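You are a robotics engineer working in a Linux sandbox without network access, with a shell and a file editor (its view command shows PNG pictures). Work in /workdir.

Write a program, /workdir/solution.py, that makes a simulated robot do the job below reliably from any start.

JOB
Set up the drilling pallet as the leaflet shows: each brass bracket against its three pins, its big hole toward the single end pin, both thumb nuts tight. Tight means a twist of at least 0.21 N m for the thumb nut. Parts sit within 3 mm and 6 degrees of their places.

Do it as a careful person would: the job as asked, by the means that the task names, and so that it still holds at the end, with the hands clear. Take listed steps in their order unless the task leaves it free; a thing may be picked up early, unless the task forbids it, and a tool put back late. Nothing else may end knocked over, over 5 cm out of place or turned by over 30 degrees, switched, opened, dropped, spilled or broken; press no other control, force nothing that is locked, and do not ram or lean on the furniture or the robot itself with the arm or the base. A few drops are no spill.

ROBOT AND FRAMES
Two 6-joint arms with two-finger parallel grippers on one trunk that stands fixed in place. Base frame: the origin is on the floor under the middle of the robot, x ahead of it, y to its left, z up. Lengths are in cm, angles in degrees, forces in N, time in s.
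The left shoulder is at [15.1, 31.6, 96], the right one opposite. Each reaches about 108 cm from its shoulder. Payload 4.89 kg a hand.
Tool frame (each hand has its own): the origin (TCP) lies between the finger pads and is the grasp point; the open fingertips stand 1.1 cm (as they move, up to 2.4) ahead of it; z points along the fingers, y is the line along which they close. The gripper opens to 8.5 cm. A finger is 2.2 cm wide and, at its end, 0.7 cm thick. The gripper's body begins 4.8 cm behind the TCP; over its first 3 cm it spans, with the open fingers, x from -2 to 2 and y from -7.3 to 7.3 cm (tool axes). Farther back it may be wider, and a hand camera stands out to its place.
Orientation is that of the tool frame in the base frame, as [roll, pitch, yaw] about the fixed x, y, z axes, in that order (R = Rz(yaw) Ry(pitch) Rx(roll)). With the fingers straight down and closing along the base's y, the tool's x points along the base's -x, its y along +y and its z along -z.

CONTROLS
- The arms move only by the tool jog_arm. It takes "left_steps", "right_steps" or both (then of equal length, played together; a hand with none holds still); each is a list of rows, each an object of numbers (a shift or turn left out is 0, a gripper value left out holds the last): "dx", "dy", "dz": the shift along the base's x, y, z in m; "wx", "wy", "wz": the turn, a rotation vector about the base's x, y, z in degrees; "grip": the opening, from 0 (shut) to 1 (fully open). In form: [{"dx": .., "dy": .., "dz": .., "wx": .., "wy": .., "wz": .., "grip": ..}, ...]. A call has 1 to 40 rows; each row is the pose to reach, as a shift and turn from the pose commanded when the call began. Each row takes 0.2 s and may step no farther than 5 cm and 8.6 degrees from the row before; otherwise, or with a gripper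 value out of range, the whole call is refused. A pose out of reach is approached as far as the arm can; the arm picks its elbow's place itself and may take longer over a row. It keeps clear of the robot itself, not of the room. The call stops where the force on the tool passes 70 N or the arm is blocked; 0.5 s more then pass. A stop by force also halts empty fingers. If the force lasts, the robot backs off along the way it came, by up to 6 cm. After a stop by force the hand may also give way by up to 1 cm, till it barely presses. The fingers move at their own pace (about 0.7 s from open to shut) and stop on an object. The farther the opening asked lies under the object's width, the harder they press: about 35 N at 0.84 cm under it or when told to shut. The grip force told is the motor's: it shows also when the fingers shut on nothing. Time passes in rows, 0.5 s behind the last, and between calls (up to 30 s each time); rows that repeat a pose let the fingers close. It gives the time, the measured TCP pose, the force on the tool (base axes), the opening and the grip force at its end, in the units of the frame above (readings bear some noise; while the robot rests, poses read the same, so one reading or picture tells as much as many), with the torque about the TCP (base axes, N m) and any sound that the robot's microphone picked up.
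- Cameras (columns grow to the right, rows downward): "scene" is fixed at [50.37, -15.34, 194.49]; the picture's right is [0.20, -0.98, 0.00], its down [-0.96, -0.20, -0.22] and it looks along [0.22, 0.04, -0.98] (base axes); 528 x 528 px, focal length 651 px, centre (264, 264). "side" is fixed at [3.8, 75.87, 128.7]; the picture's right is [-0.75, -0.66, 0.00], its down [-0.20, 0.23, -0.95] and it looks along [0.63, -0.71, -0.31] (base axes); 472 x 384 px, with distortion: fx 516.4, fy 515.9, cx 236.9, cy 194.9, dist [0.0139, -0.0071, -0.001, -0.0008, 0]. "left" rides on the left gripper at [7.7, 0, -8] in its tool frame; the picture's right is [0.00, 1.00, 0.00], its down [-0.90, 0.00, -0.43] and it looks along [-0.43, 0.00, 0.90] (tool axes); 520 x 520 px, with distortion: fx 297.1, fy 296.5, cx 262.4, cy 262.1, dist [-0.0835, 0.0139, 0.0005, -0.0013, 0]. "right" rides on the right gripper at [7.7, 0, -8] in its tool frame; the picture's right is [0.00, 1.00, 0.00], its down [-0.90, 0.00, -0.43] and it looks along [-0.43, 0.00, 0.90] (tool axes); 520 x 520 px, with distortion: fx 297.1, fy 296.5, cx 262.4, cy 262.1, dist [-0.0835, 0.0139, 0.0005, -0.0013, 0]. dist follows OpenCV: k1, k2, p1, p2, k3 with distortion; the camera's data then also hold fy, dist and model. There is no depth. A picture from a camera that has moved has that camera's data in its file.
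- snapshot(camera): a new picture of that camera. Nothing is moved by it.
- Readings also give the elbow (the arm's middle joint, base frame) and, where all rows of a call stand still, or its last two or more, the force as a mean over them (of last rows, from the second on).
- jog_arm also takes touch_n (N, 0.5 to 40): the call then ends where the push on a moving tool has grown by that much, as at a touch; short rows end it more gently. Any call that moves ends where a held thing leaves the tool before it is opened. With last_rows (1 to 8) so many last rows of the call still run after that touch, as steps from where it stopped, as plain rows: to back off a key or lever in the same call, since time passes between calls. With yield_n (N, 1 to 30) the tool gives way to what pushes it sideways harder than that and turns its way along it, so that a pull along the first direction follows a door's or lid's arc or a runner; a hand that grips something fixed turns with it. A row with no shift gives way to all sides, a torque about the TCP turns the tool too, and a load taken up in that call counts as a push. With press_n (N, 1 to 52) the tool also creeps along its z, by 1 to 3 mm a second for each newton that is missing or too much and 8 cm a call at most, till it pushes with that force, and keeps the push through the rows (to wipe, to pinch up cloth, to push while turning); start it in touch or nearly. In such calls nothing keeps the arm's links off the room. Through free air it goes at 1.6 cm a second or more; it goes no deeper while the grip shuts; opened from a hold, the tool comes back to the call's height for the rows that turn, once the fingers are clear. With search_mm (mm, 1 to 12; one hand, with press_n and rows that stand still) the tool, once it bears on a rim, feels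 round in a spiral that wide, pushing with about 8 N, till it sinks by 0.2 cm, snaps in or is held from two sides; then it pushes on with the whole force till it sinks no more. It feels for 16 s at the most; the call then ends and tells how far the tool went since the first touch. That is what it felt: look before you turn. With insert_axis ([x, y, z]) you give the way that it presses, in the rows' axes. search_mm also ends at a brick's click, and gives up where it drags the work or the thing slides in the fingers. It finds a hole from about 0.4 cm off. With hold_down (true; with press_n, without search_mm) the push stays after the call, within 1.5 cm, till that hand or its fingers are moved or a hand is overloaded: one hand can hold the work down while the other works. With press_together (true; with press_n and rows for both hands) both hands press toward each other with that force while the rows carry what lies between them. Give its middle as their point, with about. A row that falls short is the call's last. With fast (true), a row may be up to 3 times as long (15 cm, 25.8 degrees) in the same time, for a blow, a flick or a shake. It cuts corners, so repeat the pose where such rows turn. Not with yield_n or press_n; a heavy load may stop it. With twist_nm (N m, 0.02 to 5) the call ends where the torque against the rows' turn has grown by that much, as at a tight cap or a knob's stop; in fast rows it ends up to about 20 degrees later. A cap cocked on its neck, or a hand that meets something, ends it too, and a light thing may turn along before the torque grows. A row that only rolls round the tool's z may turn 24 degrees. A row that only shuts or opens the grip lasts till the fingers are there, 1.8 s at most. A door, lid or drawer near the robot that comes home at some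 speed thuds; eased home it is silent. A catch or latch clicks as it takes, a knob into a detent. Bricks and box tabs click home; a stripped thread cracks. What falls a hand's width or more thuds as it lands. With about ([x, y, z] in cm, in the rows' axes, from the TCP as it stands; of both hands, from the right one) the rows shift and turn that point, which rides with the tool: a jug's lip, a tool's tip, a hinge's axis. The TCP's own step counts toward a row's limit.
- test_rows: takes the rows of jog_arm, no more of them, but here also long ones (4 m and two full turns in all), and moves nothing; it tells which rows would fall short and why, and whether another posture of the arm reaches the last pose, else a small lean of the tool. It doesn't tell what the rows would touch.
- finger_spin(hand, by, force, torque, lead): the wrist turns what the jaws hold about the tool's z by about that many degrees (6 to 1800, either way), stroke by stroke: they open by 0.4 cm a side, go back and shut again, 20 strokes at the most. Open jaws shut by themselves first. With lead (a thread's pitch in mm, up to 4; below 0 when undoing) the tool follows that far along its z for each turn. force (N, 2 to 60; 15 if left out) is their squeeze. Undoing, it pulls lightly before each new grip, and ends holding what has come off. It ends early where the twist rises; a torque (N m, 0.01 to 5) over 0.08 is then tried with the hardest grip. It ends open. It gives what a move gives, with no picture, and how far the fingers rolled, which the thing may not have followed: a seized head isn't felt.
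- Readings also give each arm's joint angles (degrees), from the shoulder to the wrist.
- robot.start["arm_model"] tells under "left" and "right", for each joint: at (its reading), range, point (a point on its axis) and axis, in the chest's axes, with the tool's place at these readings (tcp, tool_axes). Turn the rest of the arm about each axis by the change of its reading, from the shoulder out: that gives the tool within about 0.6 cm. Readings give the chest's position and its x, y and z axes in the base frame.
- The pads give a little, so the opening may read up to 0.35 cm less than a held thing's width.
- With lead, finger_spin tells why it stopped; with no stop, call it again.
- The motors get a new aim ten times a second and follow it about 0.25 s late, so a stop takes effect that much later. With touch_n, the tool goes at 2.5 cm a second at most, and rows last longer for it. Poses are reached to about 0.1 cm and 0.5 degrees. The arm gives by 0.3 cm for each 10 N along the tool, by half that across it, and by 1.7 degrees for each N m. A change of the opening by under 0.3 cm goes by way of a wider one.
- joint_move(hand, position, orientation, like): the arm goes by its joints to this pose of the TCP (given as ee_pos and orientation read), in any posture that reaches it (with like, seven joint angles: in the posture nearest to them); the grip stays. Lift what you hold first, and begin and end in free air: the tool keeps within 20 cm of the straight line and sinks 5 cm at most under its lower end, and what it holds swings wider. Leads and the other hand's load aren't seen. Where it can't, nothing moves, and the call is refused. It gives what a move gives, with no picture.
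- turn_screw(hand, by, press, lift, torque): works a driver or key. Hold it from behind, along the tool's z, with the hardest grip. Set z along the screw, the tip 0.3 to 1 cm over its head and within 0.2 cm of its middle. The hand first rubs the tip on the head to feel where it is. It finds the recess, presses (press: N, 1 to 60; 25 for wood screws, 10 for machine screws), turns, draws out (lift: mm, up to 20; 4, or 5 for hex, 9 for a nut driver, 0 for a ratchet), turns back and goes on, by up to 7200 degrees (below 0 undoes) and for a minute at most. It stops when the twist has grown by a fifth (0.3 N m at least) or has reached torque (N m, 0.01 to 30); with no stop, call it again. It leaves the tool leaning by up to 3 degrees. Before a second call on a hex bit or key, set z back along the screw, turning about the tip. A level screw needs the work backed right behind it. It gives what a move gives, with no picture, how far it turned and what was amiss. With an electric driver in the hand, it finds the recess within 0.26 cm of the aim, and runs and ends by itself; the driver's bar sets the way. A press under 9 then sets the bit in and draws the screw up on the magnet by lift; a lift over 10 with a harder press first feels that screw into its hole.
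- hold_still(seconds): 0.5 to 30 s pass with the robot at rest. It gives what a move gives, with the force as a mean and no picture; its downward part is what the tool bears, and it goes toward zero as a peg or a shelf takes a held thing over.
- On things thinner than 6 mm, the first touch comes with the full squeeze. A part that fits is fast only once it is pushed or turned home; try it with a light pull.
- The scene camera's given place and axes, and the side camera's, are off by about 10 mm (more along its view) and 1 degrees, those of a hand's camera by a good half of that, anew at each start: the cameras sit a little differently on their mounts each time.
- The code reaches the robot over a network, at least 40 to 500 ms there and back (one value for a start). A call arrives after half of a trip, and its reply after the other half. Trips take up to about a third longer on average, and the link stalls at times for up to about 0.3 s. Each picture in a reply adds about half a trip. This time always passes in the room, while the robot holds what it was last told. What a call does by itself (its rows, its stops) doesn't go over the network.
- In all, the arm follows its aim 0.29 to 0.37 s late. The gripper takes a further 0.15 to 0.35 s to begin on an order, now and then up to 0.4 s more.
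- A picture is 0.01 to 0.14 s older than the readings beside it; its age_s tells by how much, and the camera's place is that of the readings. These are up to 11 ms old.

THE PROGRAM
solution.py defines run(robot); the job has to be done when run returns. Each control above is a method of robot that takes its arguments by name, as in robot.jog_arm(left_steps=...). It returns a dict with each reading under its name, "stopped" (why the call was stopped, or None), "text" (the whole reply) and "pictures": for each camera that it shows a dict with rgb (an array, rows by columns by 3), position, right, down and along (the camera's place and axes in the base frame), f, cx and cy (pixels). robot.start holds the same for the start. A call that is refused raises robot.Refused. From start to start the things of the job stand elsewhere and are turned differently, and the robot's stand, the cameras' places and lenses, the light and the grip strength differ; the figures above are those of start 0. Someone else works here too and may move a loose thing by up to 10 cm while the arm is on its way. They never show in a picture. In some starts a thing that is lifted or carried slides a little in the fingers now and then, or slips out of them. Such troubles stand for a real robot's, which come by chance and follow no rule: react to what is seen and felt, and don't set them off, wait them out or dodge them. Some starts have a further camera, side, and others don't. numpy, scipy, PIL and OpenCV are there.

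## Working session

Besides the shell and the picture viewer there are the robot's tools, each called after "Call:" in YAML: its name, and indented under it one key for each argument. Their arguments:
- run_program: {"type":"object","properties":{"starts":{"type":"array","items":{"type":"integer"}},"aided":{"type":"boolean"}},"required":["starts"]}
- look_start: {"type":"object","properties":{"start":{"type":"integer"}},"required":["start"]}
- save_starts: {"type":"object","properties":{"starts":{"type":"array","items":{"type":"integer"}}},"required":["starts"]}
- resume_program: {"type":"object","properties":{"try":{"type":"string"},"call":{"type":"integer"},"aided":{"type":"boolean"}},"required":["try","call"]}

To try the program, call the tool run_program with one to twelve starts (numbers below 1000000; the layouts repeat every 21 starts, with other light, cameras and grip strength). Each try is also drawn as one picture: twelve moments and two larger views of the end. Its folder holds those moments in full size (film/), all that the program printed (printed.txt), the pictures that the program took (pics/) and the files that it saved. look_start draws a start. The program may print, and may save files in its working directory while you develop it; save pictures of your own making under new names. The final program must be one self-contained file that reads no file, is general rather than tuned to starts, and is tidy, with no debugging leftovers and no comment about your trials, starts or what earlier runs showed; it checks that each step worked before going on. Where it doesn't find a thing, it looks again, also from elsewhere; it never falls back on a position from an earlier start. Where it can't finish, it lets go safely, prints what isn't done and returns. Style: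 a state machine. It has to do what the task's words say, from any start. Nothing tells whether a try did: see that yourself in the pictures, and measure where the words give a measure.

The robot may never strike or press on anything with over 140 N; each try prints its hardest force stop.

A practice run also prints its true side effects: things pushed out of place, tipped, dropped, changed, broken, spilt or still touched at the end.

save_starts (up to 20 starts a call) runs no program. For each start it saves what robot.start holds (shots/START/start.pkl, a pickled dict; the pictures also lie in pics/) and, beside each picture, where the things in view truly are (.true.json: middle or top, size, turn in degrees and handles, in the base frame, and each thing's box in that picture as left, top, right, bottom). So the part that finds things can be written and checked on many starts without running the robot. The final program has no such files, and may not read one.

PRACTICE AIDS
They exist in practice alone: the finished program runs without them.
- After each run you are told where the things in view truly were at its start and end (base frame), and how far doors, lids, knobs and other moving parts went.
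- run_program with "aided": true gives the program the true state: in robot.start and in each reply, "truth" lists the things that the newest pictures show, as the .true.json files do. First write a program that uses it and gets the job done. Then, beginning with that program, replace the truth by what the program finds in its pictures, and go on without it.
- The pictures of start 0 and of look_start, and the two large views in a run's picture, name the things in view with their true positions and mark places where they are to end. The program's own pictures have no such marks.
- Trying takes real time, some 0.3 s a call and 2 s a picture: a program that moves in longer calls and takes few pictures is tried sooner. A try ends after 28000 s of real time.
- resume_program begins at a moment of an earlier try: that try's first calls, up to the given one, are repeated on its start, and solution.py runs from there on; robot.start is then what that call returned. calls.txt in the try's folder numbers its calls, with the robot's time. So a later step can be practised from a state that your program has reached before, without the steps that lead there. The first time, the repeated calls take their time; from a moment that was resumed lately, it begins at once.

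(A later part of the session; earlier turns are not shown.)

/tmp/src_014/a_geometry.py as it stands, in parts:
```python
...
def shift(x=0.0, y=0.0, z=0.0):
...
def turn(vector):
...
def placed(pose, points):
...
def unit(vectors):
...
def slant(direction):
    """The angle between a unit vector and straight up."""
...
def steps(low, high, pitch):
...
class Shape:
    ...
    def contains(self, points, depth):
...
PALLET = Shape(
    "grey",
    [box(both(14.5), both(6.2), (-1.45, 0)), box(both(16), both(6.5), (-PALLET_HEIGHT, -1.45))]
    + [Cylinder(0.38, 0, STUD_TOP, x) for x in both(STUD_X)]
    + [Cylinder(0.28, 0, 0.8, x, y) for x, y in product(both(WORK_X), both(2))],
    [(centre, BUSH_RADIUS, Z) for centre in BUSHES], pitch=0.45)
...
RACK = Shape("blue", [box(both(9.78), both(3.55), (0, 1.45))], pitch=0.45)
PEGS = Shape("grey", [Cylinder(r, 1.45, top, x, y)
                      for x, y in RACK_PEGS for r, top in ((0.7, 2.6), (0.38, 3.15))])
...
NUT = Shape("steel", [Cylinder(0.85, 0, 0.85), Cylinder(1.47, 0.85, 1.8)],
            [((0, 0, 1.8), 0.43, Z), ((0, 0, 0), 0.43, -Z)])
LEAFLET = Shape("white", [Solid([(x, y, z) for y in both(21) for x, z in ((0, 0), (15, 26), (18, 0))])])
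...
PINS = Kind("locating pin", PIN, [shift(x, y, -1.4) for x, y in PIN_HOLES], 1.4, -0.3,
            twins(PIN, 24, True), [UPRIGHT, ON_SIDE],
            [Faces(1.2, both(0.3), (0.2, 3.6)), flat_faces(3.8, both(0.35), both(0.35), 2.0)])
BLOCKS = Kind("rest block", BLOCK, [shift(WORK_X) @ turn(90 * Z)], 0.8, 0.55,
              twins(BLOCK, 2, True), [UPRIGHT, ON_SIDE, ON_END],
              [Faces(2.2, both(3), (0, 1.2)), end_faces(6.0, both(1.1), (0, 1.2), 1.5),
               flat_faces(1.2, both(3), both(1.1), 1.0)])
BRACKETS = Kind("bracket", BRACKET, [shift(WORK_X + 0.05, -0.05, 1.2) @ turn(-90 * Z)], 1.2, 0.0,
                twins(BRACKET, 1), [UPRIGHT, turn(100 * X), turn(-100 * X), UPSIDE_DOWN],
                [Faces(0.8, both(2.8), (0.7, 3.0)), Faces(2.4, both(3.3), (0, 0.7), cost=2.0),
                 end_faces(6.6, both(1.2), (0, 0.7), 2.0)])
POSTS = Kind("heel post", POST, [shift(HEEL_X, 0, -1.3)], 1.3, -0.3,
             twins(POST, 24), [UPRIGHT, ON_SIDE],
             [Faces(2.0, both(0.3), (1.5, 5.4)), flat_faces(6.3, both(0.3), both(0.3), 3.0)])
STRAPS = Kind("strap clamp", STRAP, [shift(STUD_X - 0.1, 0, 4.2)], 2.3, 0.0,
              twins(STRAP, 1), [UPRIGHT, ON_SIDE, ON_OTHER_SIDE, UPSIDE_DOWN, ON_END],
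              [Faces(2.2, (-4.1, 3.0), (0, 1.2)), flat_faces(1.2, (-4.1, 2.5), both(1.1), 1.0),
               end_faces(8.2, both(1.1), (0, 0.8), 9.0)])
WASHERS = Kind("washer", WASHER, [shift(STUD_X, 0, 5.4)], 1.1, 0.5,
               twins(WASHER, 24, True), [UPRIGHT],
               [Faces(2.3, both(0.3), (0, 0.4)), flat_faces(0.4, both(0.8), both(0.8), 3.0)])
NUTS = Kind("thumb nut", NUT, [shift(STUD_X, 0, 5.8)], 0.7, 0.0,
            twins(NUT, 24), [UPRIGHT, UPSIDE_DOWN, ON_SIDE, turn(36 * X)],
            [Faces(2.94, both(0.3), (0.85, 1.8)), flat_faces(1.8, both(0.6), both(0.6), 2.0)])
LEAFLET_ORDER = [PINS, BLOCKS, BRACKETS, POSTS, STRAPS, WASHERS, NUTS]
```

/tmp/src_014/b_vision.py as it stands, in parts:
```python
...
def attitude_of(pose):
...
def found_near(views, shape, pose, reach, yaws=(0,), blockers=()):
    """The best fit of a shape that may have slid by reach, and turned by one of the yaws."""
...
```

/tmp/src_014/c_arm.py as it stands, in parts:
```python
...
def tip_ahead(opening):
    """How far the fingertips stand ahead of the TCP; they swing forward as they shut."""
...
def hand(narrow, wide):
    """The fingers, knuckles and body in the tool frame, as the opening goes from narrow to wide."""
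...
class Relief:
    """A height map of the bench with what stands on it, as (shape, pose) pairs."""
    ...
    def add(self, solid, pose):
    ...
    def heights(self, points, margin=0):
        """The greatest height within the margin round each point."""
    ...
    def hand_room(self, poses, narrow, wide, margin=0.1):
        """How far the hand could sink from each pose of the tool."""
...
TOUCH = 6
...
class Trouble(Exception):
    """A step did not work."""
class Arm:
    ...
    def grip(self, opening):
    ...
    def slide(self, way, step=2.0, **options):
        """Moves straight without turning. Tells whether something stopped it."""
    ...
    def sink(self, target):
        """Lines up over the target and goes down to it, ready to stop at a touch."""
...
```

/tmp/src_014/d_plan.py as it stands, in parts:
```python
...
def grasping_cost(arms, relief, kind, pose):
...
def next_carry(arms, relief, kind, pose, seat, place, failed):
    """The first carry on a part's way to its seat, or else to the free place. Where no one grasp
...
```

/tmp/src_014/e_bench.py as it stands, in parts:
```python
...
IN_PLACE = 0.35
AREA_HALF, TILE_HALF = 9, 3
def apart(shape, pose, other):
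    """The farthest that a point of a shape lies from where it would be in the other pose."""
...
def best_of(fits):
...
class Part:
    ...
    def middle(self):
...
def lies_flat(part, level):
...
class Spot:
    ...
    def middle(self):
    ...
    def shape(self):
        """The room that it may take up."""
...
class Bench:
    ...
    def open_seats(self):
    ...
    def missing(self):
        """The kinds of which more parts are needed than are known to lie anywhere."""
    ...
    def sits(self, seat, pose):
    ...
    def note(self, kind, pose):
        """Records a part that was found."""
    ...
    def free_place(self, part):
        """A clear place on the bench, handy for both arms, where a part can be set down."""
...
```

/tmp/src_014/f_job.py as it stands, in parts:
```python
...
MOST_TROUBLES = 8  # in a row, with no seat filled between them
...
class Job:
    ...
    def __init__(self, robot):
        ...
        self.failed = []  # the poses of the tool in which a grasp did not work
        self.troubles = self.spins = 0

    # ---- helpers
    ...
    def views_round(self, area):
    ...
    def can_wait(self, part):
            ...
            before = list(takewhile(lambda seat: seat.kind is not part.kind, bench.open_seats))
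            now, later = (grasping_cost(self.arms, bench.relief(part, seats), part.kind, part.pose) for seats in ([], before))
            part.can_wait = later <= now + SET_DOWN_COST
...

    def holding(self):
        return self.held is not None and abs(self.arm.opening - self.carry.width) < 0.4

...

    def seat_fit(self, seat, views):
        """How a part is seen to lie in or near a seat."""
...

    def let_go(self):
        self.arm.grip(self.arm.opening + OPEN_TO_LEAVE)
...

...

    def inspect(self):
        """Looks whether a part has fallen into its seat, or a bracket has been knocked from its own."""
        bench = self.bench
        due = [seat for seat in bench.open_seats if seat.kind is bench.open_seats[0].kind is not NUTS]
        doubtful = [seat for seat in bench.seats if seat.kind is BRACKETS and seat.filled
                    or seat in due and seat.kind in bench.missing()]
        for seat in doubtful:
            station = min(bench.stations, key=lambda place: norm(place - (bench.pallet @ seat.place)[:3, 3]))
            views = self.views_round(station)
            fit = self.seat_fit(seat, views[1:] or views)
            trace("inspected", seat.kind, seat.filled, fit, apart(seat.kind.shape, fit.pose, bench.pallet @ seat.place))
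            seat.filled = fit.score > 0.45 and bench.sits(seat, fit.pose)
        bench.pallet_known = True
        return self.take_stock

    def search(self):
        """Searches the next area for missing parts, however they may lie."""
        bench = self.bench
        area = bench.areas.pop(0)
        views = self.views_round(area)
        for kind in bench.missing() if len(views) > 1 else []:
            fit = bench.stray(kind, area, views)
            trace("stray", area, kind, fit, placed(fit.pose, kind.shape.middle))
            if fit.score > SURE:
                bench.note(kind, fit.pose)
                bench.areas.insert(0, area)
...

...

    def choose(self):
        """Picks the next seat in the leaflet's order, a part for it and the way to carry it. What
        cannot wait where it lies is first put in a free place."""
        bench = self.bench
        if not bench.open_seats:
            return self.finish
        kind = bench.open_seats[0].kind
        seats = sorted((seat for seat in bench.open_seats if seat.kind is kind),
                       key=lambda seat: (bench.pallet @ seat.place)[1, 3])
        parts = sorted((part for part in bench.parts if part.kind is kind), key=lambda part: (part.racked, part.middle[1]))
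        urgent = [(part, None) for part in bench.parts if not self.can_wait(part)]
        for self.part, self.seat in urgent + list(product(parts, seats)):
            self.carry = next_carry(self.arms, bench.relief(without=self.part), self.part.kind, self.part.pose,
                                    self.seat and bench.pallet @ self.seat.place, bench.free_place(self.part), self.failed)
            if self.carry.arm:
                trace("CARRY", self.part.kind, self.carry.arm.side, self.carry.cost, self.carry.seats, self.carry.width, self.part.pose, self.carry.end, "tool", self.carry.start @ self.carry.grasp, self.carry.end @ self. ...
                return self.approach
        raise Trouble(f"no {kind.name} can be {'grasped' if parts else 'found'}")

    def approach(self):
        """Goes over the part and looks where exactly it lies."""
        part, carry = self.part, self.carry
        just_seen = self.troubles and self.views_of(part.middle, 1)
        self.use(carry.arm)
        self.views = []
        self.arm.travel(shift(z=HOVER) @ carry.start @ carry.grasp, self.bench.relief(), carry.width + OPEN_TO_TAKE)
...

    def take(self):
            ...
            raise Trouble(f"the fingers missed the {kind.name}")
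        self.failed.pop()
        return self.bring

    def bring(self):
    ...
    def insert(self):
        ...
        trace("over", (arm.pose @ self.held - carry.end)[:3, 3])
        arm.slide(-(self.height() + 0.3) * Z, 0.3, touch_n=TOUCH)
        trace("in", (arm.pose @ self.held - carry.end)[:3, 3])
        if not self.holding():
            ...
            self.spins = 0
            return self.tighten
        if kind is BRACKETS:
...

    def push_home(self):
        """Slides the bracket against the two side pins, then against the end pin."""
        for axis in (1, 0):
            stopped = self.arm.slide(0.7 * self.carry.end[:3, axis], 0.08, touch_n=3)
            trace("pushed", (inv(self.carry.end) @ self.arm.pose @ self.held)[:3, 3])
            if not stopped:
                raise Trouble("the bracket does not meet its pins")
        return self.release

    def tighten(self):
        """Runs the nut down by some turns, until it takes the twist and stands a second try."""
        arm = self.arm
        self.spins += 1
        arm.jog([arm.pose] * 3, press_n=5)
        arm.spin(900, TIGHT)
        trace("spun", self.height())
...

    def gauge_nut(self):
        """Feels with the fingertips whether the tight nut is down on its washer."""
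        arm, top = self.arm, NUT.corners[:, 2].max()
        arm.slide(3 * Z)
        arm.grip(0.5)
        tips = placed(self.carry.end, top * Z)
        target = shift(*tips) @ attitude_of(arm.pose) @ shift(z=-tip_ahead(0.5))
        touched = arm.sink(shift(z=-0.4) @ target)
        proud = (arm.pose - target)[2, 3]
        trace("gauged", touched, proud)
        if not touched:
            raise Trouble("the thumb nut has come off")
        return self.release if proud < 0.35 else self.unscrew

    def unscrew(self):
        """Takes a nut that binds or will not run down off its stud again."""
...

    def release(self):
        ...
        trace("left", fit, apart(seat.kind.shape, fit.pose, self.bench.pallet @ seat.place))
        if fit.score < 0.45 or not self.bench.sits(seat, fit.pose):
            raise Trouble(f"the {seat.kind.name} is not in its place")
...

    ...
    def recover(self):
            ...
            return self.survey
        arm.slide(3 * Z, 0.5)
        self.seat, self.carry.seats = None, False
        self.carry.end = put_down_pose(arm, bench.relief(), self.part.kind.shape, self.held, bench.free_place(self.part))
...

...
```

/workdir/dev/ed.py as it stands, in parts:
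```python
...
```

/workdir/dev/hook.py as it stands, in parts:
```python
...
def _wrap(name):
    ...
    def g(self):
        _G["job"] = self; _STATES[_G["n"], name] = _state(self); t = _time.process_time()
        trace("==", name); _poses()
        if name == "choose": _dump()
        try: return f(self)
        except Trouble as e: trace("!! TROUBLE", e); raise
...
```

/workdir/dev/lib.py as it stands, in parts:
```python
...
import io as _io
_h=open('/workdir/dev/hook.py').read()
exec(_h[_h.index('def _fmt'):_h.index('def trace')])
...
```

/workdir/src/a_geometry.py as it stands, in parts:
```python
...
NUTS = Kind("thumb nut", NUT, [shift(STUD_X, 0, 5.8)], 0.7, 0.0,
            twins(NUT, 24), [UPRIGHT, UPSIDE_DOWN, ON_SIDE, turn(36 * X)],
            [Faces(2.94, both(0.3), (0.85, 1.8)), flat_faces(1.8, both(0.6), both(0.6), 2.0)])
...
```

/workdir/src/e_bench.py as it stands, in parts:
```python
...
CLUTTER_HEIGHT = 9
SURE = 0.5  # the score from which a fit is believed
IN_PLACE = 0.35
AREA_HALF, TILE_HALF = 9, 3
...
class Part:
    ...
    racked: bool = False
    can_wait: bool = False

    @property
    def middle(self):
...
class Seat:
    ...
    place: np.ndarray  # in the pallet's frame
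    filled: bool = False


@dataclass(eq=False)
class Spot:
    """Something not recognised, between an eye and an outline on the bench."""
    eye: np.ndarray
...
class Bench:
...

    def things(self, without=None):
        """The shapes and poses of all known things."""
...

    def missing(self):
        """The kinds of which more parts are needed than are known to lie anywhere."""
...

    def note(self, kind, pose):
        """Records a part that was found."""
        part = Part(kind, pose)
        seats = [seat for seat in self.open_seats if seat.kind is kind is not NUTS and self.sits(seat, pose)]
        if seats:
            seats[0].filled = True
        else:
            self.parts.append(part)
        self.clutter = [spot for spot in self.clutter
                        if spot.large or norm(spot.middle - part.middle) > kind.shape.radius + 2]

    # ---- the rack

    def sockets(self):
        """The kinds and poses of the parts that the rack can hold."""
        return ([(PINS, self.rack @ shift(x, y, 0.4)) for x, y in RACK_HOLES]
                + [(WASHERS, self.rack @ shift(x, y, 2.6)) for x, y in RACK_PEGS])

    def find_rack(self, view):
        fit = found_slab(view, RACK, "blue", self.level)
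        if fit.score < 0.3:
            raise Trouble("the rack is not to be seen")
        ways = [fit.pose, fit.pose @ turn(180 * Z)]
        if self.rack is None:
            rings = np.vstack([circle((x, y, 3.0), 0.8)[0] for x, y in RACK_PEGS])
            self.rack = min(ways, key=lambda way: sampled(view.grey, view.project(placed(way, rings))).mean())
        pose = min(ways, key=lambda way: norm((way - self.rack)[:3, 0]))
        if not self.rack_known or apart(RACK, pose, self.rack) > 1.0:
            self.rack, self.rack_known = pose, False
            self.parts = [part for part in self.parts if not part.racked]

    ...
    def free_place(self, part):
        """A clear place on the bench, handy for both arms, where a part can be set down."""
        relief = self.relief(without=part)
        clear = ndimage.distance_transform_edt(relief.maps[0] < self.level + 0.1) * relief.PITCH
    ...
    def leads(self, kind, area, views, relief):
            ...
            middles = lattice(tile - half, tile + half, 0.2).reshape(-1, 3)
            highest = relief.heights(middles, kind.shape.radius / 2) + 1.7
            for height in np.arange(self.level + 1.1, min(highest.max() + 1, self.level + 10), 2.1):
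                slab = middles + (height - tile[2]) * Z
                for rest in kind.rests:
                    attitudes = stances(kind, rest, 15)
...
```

```bash
cd /workdir/dev && cat > t.py <<'EOF'
from ed import *
sub('a','turn(36 * X)','turn(54 * X)')
# ---- bench
sub('e','''    can_wait: bool = False
''','''    can_wait: bool = False
    started: "Seat" = None  # the seat on whose stud a nut already sits
''')
between('e','    def things(self','    def missing(','''    def things(self, *without):
        """The shapes and poses of all known things."""
        things = [(PALLET, self.pallet), (RACK, self.rack), (PEGS, self.rack), (LEAFLET, self.leaflet)]
        things += [(seat.kind.shape, self.pallet @ seat.place)
                   for seat in self.seats if seat.filled and seat not in without]
        things += [(part.kind.shape, part.pose) for part in self.parts if part not in without]
        return [(shape, pose) for shape, pose in things if pose is not None]

    def around(self, place, *without, reach=6):
        """The things that may hide something at this place."""
        return [(shape, pose) for shape, pose in self.things(*without)
                if norm((placed(pose, shape.middle) - place)[:2]) < shape.radius + reach]

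    def relief(self, *without, seats=()):
        """The heights of things as they are, or as they will be when these seats are filled."""
        unknown = [(spot.shape, shift()) for spot in self.spots + self.clutter if spot not in without]
        coming = [(seat.kind.shape, self.pallet @ seat.place) for seat in seats]
        return Relief(self.middle, self.level, self.things(*without) + unknown + coming)

''')
between('e','    def note(self','    # ---- the rack','''    def note(self, kind, pose):
        """Records a part that was found."""
        part, seats = Part(kind, pose), [seat for seat in self.open_seats if seat.kind is kind]
        self.parts.append(part)
        for seat in seats:
            offset = (pose - self.pallet @ seat.place)[:3, 3]
            if kind is NUTS and norm(offset * (1, 1, 0.3)) < IN_PLACE and slant(pose[:3, 2]) < 12:
                part.started, part.can_wait = seat, True
                part.pose = shift(z=offset[2]) @ self.pallet @ seat.place
            elif self.sits(seat, pose):
                seat.filled = True
                self.parts.remove(part)
        self.clutter = [spot for spot in self.clutter
                        if spot.large or norm(spot.middle - part.middle) > kind.shape.radius + 2]

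    def fitted_near(self, place):
        """The filled seats, in their order, whose parts come near a place and can be lifted off."""
        def gap(seat):
            return norm((placed(self.pallet @ seat.place, seat.kind.shape.skin) - place)[:, :2], axis=1).min()

        clamped = [np.sign(seat.place[0, 3]) for seat in self.seats if seat.filled and seat.kind is NUTS]
        near = [seat for seat in self.seats if seat.filled and np.sign(seat.place[0, 3]) not in clamped and gap(seat) < 3]
        return [seat for seat in self.seats if seat in near or seat.filled and any(map(seat.lies_on, near))]

    def vacate(self, seat):
        """Counts the part in a seat as loose again."""
        seat.filled = False
        self.parts.append(Part(seat.kind, self.pallet @ seat.place))

''')
sub('e','''    filled: bool = False
''','''    filled: bool = False

    def lies_on(self, other):
        return (other.kind is not PINS and self.kind is not POSTS and self.place[0, 3] * other.place[0, 3] > 0
                and LEAFLET_ORDER.index(self.kind) > LEAFLET_ORDER.index(other.kind))
''')
sub('e','self.relief(without=part)','self.relief(part)')
sub('e','''            highest = relief.heights(middles, kind.shape.radius / 2) + 1.7
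''','''            highest = relief.heights(middles, kind.shape.radius / 2) + 1.7
            if self.leaflet is not None:
                highest[LEAFLET.contains(placed(inv(self.leaflet), middles) * (1, 1, 0) + 0.1 * Z, 0)] = 0
''')
# ---- job
sub('f','bench.relief(part, seats), part.kind, part.pose) for seats in ([], before))','bench.relief(part, seats=seats), part.kind, part.pose)\n                          for seats in ([], before))')
between('f','    def seat_fit(','    def let_go(','''    def seat_fit(self, seat, views, rises=(0,)):
        """How a part is seen to lie in or near a seat, or at one of these heights over it."""
        pose = self.bench.pallet @ seat.place
        blockers = self.bench.around(pose[:3, 3], seat)
        return best_of(found_near(views, seat.kind.shape, shift(z=rise) @ pose, 0.3, blockers=blockers)
                       for rise in rises if views)

    def lift(self, height):
        """Raises the held part gently, and leaves it if it is stuck."""
        if self.arm.slide(height * Z, 0.4, touch_n=2 * TOUCH):
            stuck = self.holding()
            self.let_go()
            raise Trouble(f"the {self.part.kind.name} {'is stuck' if stuck else 'slipped'}")

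''')
between('f','    def inspect(','    def search(','''    def inspect(self):
        """Looks whether a part has fallen into its seat, or a bracket has been knocked from its own."""
        bench = self.bench
        due = [seat for seat in bench.open_seats if seat.kind is bench.open_seats[0].kind]
        for station, seat in product(bench.stations, bench.seats):
            if norm(station - (bench.pallet @ seat.place)[:3, 3]) > AREA_HALF:
                continue
            if seat in due and seat.kind in bench.missing():
                views = self.views_round(station)
                fit = self.seat_fit(seat, views[1:], steps(0, NUTS.entry * (seat.kind is NUTS), 0.25))
                trace("inspected", seat.kind, fit, apart(seat.kind.shape, fit.pose, bench.pallet @ seat.place))
                if fit.score > LIKELY:
                    bench.note(seat.kind, fit.pose)
            elif seat.kind is BRACKETS and seat.filled:
                fit = self.seat_fit(seat, self.views_round(station))
                trace("inspected", seat.kind, fit, apart(seat.kind.shape, fit.pose, bench.pallet @ seat.place))
                if fit.edges < 0.35 or not bench.sits(seat, fit.pose):
                    for upper in bench.fitted_near(station):
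                        if upper.lies_on(seat):
                            bench.vacate(upper)
                    seat.filled = seat not in bench.fitted_near(station)
        bench.pallet_known = True
        return self.take_stock

''')
between('f','    def choose(','    def approach(','''    def choose(self):
        """Picks the next seat in the leaflet's order and a part for it. What cannot wait where it
        lies is first put in a free place."""
        bench = self.bench
        if not bench.open_seats:
            return self.finish
        urgent = sorted((part for part in bench.parts if not self.can_wait(part)), key=lambda part: -part.middle[2])
        if any(self.plan(part, None) for part in urgent):
            return self.approach
        for part in urgent:
            barring = bench.fitted_near(part.middle)
            if barring and grasping_cost(self.arms, bench.relief(part, *barring), part.kind, part.pose) < np.inf:
                bench.vacate(barring[-1])
                return self.choose
        kind = bench.open_seats[0].kind
        seats = sorted((seat for seat in bench.open_seats if seat.kind is kind),
                       key=lambda seat: (bench.pallet @ seat.place)[1, 3])
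        parts = sorted((part for part in bench.parts if part.kind is kind),
                       key=lambda part: (not part.started, part.racked, part.middle[1]))
        if any(self.plan(part, part.started or seat) for part, seat in product(parts, seats)):
            return self.approach
        self.troubles += MOST_TROUBLES // 2
        raise Trouble(f"no {kind.name} can be {'grasped' if parts else 'found'}")

''')
sub('f','''    def holding(self):''','''    def plan(self, part, seat):
        """Plans the next carry of a part toward a seat. Tells whether there is one."""
        bench = self.bench
        self.part, self.seat, self.spins = part, seat, 0
        self.carry = next_carry(self.arms, bench.relief(part), part.kind, part.pose,
                                seat and bench.pallet @ seat.place, bench.free_place(part), self.failed)
        trace("CARRY", part.kind, self.carry.cost, part.pose, *([self.carry.arm.side, self.carry.seats, self.carry.width, self.carry.end, "tool", self.carry.start @ self.carry.grasp, self.carry.end @ self.carry.grasp] if self.carry.arm else []))
        return self.carry.arm is not None

    def holding(self):''')
sub('f','''        self.failed.pop()
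        return self.bring
''','''        if self.part.started:
            return self.tighten
        if not lies_flat(self.part, self.bench.level):
            self.lift(1.5)
        self.failed.pop()
        return self.bring
''')
sub('f','''        arm.slide(-(self.height() + 0.3) * Z, 0.3, touch_n=TOUCH)
''','''        arm.slide(-(self.height() + 0.6) * Z, 0.3, touch_n=TOUCH)
''')
sub('f','''            self.spins = 0
            return self.tighten''','''            return self.tighten''')
between('f','    def push_home(','    def tighten(','''    def push_home(self):
        """Eases the bracket off its block, moves it against the two side pins and then against the
        end pin, and sets it down there."""
        arm = self.arm
        arm.slide(0.2 * Z)
        for axis in (1, 0):
            stopped = arm.slide(0.8 * self.carry.end[:3, axis], 0.06, touch_n=4)
            trace("pushed", (inv(self.carry.end) @ self.arm.pose @ self.held)[:3, 3])
            if not stopped:
                raise Trouble("the bracket does not meet its pins")
        arm.slide(-0.7 * Z, 0.15, touch_n=TOUCH)
        trace("pushed", (inv(self.carry.end) @ self.arm.pose @ self.held)[:3, 3])
        return self.release

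''')
between('f','    def gauge_nut(','    def unscrew(','''    def gauge_nut(self):
        """Feels with the fingertips whether the tight nut is down on its washer."""
        arm, opening = self.arm, 0.5
        arm.slide(3 * Z)
        arm.grip(opening)
        top = placed(self.carry.end, NUT.corners[:, 2].max() * Z)
        arm.sink(shift(*(top - 0.8 * Z)) @ attitude_of(arm.pose) @ shift(z=-tip_ahead(opening)))
        proud = placed(arm.pose, hand(opening, opening)[0].corners)[:, 2].min() - top[2]
        trace("gauged", proud)
        if proud < -0.45:
            raise Trouble("the thumb nut has come off")
        return self.release if proud < 0.25 else self.unscrew

''')
sub('f','''        if fit.score < 0.45 or not self.bench.sits''','''        if fit.score < LIKELY or not self.bench.sits''')
sub('e','''SURE = 0.5  # the score from which a fit is believed
''','''SURE, LIKELY = 0.5, 0.44  # the scores from which a fit is believed: anywhere, and in a seat
''')
sub('f','''        arm.slide(3 * Z, 0.5)
        self.seat,''','''        self.lift(3)
        self.seat,''')
sub('dev/hook.py','''        trace("==", name); _poses()
''','''        trace("==", name); _poses()
        if _G["t"] + _time.process_time() > _G.get("cap", 2300): print("DEV CAP"); return None
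''')
EOF
python3 t.py; grep -n "without=" ../src/*.py; grep -n "relief(without\|relief(" ../src/f_job.py | head -20; python3 t_plan.py 0
```

```text
../src/f_job.py:80:    def look_at(self, place, distance, wish, without=None):
../src/f_job.py:92:    def look_again(self, place, views, distance=23, without=None):
33:            relief = self.bench.relief() if self.bench else Relief(arm.home[:3, 3], USUAL_BENCH_HEIGHT, [])
49:        relief, pallet = bench.relief(), bench.pallet
82:        relief = self.bench.relief(without)
88:        arm.travel(choices[arm][1], self.bench.relief(), FULL_OPENING)
120:            now, later = (grasping_cost(self.arms, bench.relief(part, seats=seats), part.kind, part.pose)
129:        self.carry = next_carry(self.arms, bench.relief(part), part.kind, part.pose,
293:            if barring and grasping_cost(self.arms, bench.relief(part, *barring), part.kind, part.pose) < np.inf:
312:        self.arm.travel(shift(z=HOVER) @ carry.start @ carry.grasp, self.bench.relief(), carry.width + OPEN_TO_TAKE)
350:        relief, target = self.bench.relief(), carry.end @ inv(self.held)
486:        self.carry.end = put_down_pose(arm, bench.relief(), self.part.kind.shape, self.held, bench.free_place(self.part))
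0 loR15 loR25 loL25 loL20 loL5 loL15 reR30 reR30 brR0 brR10 heR0 heR5 stR30> stR0 stR5 waL30 waL20 thR0 thR5 max 19s
```

```bash
cd /workdir && cat > dev/drop.py <<'EOF'

# ======== dev: lets parts fall on purpose, to exercise the recovery
_travel = Arm.travel; _D = dict(rng=None, done=set())
_DROP = {PINS: 0.15, BLOCKS: 0.45, BRACKETS: 0.45, POSTS: 0.45, STRAPS: 0.45, WASHERS: 0.5, NUTS: 1.0}
def _travel2(self, target, relief, opening=None, load=None):
    j = _G["job"]
    if _D["rng"] is None: _D["rng"] = np.random.default_rng(int(self.robot.start["pictures"]["scene"]["rgb"].sum()))
    r = _D["rng"]
    key = len(j.bench.open_seats) if j.bench else 0
    if load is None or key in _D["done"] or not j.carry.seats: return _travel(self, target, relief, opening, load)
    _D["done"].add(key)
    if r.random() > _DROP[j.part.kind]: return _travel(self, target, relief, opening, load)
    back = (self.pose - target)[:3, 3] * (1, 1, 0)
    off = unit(back) * min(norm(back), r.choice([0.25, r.uniform(0.5, 3), r.uniform(3, 9)]))
    target = shift(*off) @ target
    room = min(relief.room(target[None], load, 1.5)[0], relief.hand_room(target[None], self.opening, self.opening + 1, 1.5)[0])
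    _travel(self, shift(z=max(0, 1.8 - room)) @ target, relief, opening, load)
    trace("DROPPING", j.part.kind, off); print("DROP", j.part.kind.name, _G["n"])
    self.grip(self.opening + 0.6); self.grip(0)
Arm.travel = _travel2
Job.tighten = lambda self: print("DEV END at nut")
EOF
python3 dev/build.py dev/drop.py
```

```text
(no output)
```

Call:
run_program:
  starts: [2,5,6,8]
  aided: true

```text
start 2: the program ran to its end; ended at 1102 s after 464 calls; force stops 0; side effects: none; picture: runs/015_start2/film.png
truly, at the start (base frame, cm): locating pin middle [66.9, 14.0, 76.3], turned -98.0 degrees; locating pin middle [70.7, 13.4, 76.3], turned -98.0 degrees; locating pin middle [74.4, 12.9, 76.3], turned -98.0 degrees; heel post middle [102.2, 19.8, 77.1], turned 63.0 degrees; rest block middle [72.7, -11.4, 74.6], turned 41.0 degrees; brass bracket middle [66.0, -21.3, 75.8], turned -88.0 degrees; strap clamp middle [84.2, -43.7, 74.6], turned 11.0 degrees; thick washer middle [82.9, 11.7, 76.8], turned -98.0 degrees; locating pin middle [66.4, 10.0, 76.3], turned -98.0 degrees; locating pin middle [70.1, 9.5, 76.3], turned -98.0 degrees; locating pin middle [73.9, 8.9, 76.3], turned -98.0 degrees; heel post middle [93.9, -9.2, 77.1], turned 27.0 degrees; rest block middle [63.5, -28.7, 74.6], turned -155.0 degrees; brass bracket middle [70.4, -27.6, 75.8], turned -171.0 degrees; strap clamp middle [97.5, -33.6, 74.6], turned -22.0 degrees; thick washer middle [82.3, 7.7, 76.8], turned -98.0 degrees
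truly, at the end (base frame, cm): locating pin middle [82.3, -4.6, 76.7], turned -161.0 degrees; locating pin middle [86.7, -4.6, 76.7], turned -29.0 degrees; locating pin middle [88.5, -6.5, 76.7], turned -135.0 degrees; heel post middle [84.5, -12.7, 78.1], turned -13.0 degrees; rest block middle [84.5, -6.5, 76.8], turned 90.0 degrees; brass bracket middle [84.6, -6.4, 79.2], turned -90.0 degrees; strap clamp middle [84.5, -23.2, 81.0], turned 90.0 degrees; thick washer middle [81.5, -10.1, 76.4], turned 141.0 degrees; locating pin middle [80.5, -26.5, 76.7], turned -153.0 degrees; locating pin middle [82.3, -28.4, 76.7], turned -45.0 degrees; locating pin middle [86.7, -28.4, 76.7], turned 165.0 degrees; heel post middle [84.5, -20.3, 78.1], turned -48.0 degrees; rest block middle [84.5, -26.5, 76.8], turned -90.0 degrees; brass bracket middle [84.4, -26.6, 79.2], turned 90.0 degrees; strap clamp middle [84.5, -9.7, 81.0], turned -90.0 degrees; thick washer middle [84.5, -23.3, 81.8], turned 33.0 degrees
DROP rest block 138
Trouble: the rest block slipped
DROP bracket 195
Trouble: the bracket slipped
DROP bracket 229
Trouble: the bracket slipped
DROP washer 348
Trouble: the washer slipped
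Trouble: the fingers missed the washer
DROP washer 428
Trouble: the washer slipped
Trouble: no washer can be grasped
Trouble: no washer can be grasped
Not done: washer, thumb nut, thumb nut
calls 464 time 1102.0 cpu 201 MB 698

start 5: the program ran to its end; ended at 1315 s after 519 calls; force stops 0; side effects: strap nut is still touched; picture: runs/015_start5/film.png
truly, at the start (base frame, cm): locating pin middle [77.7, 19.0, 76.3], turned -89.0 degrees; locating pin middle [81.5, 19.0, 76.3], turned -89.0 degrees; locating pin middle [85.2, 19.1, 76.3], turned -89.0 degrees; heel post middle [89.8, 25.0, 77.1], turned -178.0 degrees; rest block middle [78.6, -0.7, 74.6], turned -161.0 degrees; brass bracket middle [76.9, -11.3, 75.8], turned -66.0 degrees; strap clamp middle [75.7, -32.9, 74.6], turned 63.0 degrees; thick washer middle [93.7, 19.2, 76.8], turned -89.0 degrees; locating pin middle [77.7, 15.0, 76.3], turned -89.0 degrees; locating pin middle [81.5, 15.0, 76.3], turned -89.0 degrees; locating pin middle [85.3, 15.1, 76.3], turned -89.0 degrees; heel post middle [101.2, -4.2, 77.1], turned 167.0 degrees; rest block middle [75.1, 8.7, 74.6], turned -110.0 degrees; brass bracket middle [70.3, -20.2, 75.8], turned 56.0 degrees; strap clamp middle [100.7, -13.5, 74.6], turned -132.0 degrees; thick washer middle [93.8, 15.2, 76.8], turned -89.0 degrees
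truly, at the end (base frame, cm): locating pin middle [93.5, -1.5, 76.7], turned -135.0 degrees; locating pin middle [91.7, 0.3, 76.7], turned -121.0 degrees; locating pin middle [87.3, 0.3, 76.7], turned -150.0 degrees; heel post middle [89.5, -7.7, 78.1], turned 164.0 degrees; rest block middle [89.5, -21.5, 76.8], turned 90.0 degrees; brass bracket middle [89.4, -21.6, 79.2], turned 90.0 degrees; strap clamp middle [89.5, -4.8, 81.0], turned -90.0 degrees; thick washer middle [89.5, -4.7, 81.8], turned -120.0 degrees; locating pin middle [91.7, -23.4, 76.7], turned 165.0 degrees; locating pin middle [87.3, -23.4, 76.7], turned -45.0 degrees; locating pin middle [85.5, -21.5, 76.7], turned -134.0 degrees; heel post middle [89.5, -15.4, 78.1], turned -49.0 degrees; rest block middle [89.5, -1.6, 76.8], turned 90.0 degrees; brass bracket middle [89.6, -1.6, 79.2], turned -93.0 degrees; strap clamp middle [89.5, -18.3, 81.0], turned 90.0 degrees; thick washer middle [89.4, -18.3, 81.8], turned -120.0 degrees
Trouble: the fingers missed the rest block
DROP rest block 143
Trouble: the rest block slipped
DROP bracket 197
Trouble: the bracket slipped
DROP heel post 268
Trouble: the heel post slipped
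DROP strap clamp 336
Trouble: the strap clamp slipped
DROP strap clamp 389
Trouble: the strap clamp slipped
DROP thumb nut 467
Trouble: the thumb nut slipped
DEV END at nut
calls 519 time 1314.6 cpu 323 MB 754

start 6: the program ran to its end; ended at 1338 s after 563 calls; force stops 0; side effects: strap nut is still touched; picture: runs/015_start6/film.png
truly, at the start (base frame, cm): locating pin middle [74.5, 13.4, 76.3], turned -93.0 degrees; locating pin middle [78.3, 13.1, 76.3], turned -93.0 degrees; locating pin middle [82.1, 12.9, 76.3], turned -93.0 degrees; heel post middle [102.5, 22.3, 77.1], turned 67.0 degrees; rest block middle [65.9, 9.6, 74.6], turned 109.0 degrees; brass bracket middle [72.7, -11.5, 75.8], turned -100.0 degrees; strap clamp middle [76.4, -35.4, 74.6], turned -164.0 degrees; thick washer middle [90.6, 12.4, 76.8], turned -93.0 degrees; locating pin middle [74.3, 9.4, 76.3], turned -93.0 degrees; locating pin middle [78.1, 9.1, 76.3], turned -93.0 degrees; locating pin middle [81.9, 8.9, 76.3], turned -93.0 degrees; heel post middle [95.5, -3.8, 77.1], turned 128.0 degrees; rest block middle [64.4, -14.0, 74.6], turned 90.0 degrees; brass bracket middle [70.5, -21.1, 75.8], turned -76.0 degrees; strap clamp middle [87.4, -37.4, 74.6], turned -137.0 degrees; thick washer middle [90.4, 8.4, 76.8], turned -93.0 degrees
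truly, at the end (base frame, cm): locating pin middle [86.7, 0.3, 76.7], turned -147.0 degrees; locating pin middle [82.3, 0.3, 76.7], turned -149.0 degrees; locating pin middle [88.5, -1.5, 76.7], turned -75.0 degrees; heel post middle [84.5, -7.7, 78.1], turned 77.0 degrees; rest block middle [84.5, -1.5, 76.8], turned 90.0 degrees; brass bracket middle [84.4, -21.6, 79.2], turned 90.0 degrees; strap clamp middle [84.6, -4.8, 81.0], turned -90.0 degrees; thick washer middle [84.5, -4.7, 81.8], turned -120.0 degrees; locating pin middle [80.5, -21.5, 76.7], turned -135.0 degrees; locating pin middle [86.7, -23.4, 76.7], turned 165.0 degrees; locating pin middle [82.3, -23.4, 76.7], turned -45.0 degrees; heel post middle [84.5, -15.3, 78.1], turned 35.0 degrees; rest block middle [84.5, -21.5, 76.8], turned 90.0 degrees; brass bracket middle [84.6, -1.5, 79.2], turned -90.0 degrees; strap clamp middle [84.6, -18.2, 81.0], turned 90.0 degrees; thick washer middle [84.5, -18.3, 81.8], turned -136.0 degrees
DROP rest block 126
Trouble: the rest block slipped
Trouble: the bracket is not where it was
DROP bracket 176
Trouble: the bracket slipped
DROP bracket 228
Trouble: the bracket slipped
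Trouble: the right arm was stopped in row 12 (right hand): the held thing left the tool
Trouble: the right arm was stopped in row 8 (right hand): the held thing left the tool
DROP heel post 364
Trouble: the heel post slipped
DROP strap clamp 435
Trouble: the strap clamp slipped
DROP thumb nut 507
Trouble: the thumb nut slipped
Trouble: the fingers missed the thumb nut
DEV END at nut
calls 563 time 1337.5 cpu 276 MB 731

start 8: the program ran to its end; ended at 1358 s after 539 calls; force stops 0; side effects: none; picture: runs/015_start8/film.png
truly, at the start (base frame, cm): locating pin middle [66.8, 9.2, 76.3], turned -92.0 degrees; locating pin middle [70.6, 9.0, 76.3], turned -92.0 degrees; locating pin middle [74.4, 8.9, 76.3], turned -92.0 degrees; heel post middle [94.1, 10.4, 77.1], turned -29.0 degrees; rest block middle [83.2, 18.6, 74.6], turned 43.0 degrees; brass bracket middle [72.2, -12.8, 75.8], turned -127.0 degrees; strap clamp middle [87.3, -43.6, 74.6], turned -130.0 degrees; thick washer middle [82.9, 8.5, 76.8], turned -92.0 degrees; locating pin middle [66.6, 5.2, 76.3], turned -92.0 degrees; locating pin middle [70.4, 5.0, 76.3], turned -92.0 degrees; locating pin middle [74.2, 4.9, 76.3], turned -92.0 degrees; heel post middle [103.7, 8.1, 77.1], turned 90.0 degrees; rest block middle [65.7, -9.4, 74.6], turned -11.0 degrees; brass bracket middle [70.9, -19.7, 75.8], turned -80.0 degrees; strap clamp middle [74.7, -37.4, 74.6], turned 139.0 degrees; thick washer middle [82.7, 4.5, 76.8], turned -92.0 degrees
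truly, at the end (base frame, cm): locating pin middle [86.7, -4.7, 76.7], turned -13.0 degrees; locating pin middle [82.3, -4.7, 76.7], turned -152.0 degrees; locating pin middle [88.4, -6.5, 76.7], turned -172.0 degrees; heel post middle [84.5, -12.7, 78.1], turned -139.0 degrees; rest block middle [84.5, -6.5, 76.8], turned 90.0 degrees; brass bracket middle [84.3, -6.5, 79.2], turned -89.0 degrees; strap clamp middle [84.5, -23.2, 81.0], turned 90.0 degrees; thick washer middle [84.5, -23.3, 81.8], turned -113.0 degrees; locating pin middle [80.5, -26.5, 76.7], turned -135.0 degrees; locating pin middle [86.7, -28.4, 76.7], turned -59.0 degrees; locating pin middle [82.3, -28.4, 76.7], turned 15.0 degrees; heel post middle [84.5, -20.3, 78.1], turned 45.0 degrees; rest block middle [84.5, -26.5, 76.8], turned -90.0 degrees; brass bracket middle [84.4, -26.6, 79.2], turned 90.0 degrees; strap clamp middle [84.5, -9.8, 81.0], turned -90.0 degrees; thick washer middle [81.9, -20.3, 76.4], turned 3.0 degrees
DROP locating pin 47
Trouble: the locating pin slipped
DROP locating pin 109
Trouble: the locating pin slipped
DROP locating pin 182
Trouble: the locating pin slipped
DROP rest block 290
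Trouble: the rest block slipped
DROP bracket 364
Trouble: the bracket slipped
DROP heel post 404
Trouble: the heel post slipped
DROP washer 487
Trouble: the washer slipped
Trouble: no washer can be grasped
Trouble: no washer can be grasped
Not done: washer, thumb nut, thumb nut
calls 539 time 1358.0 cpu 298 MB 749
```

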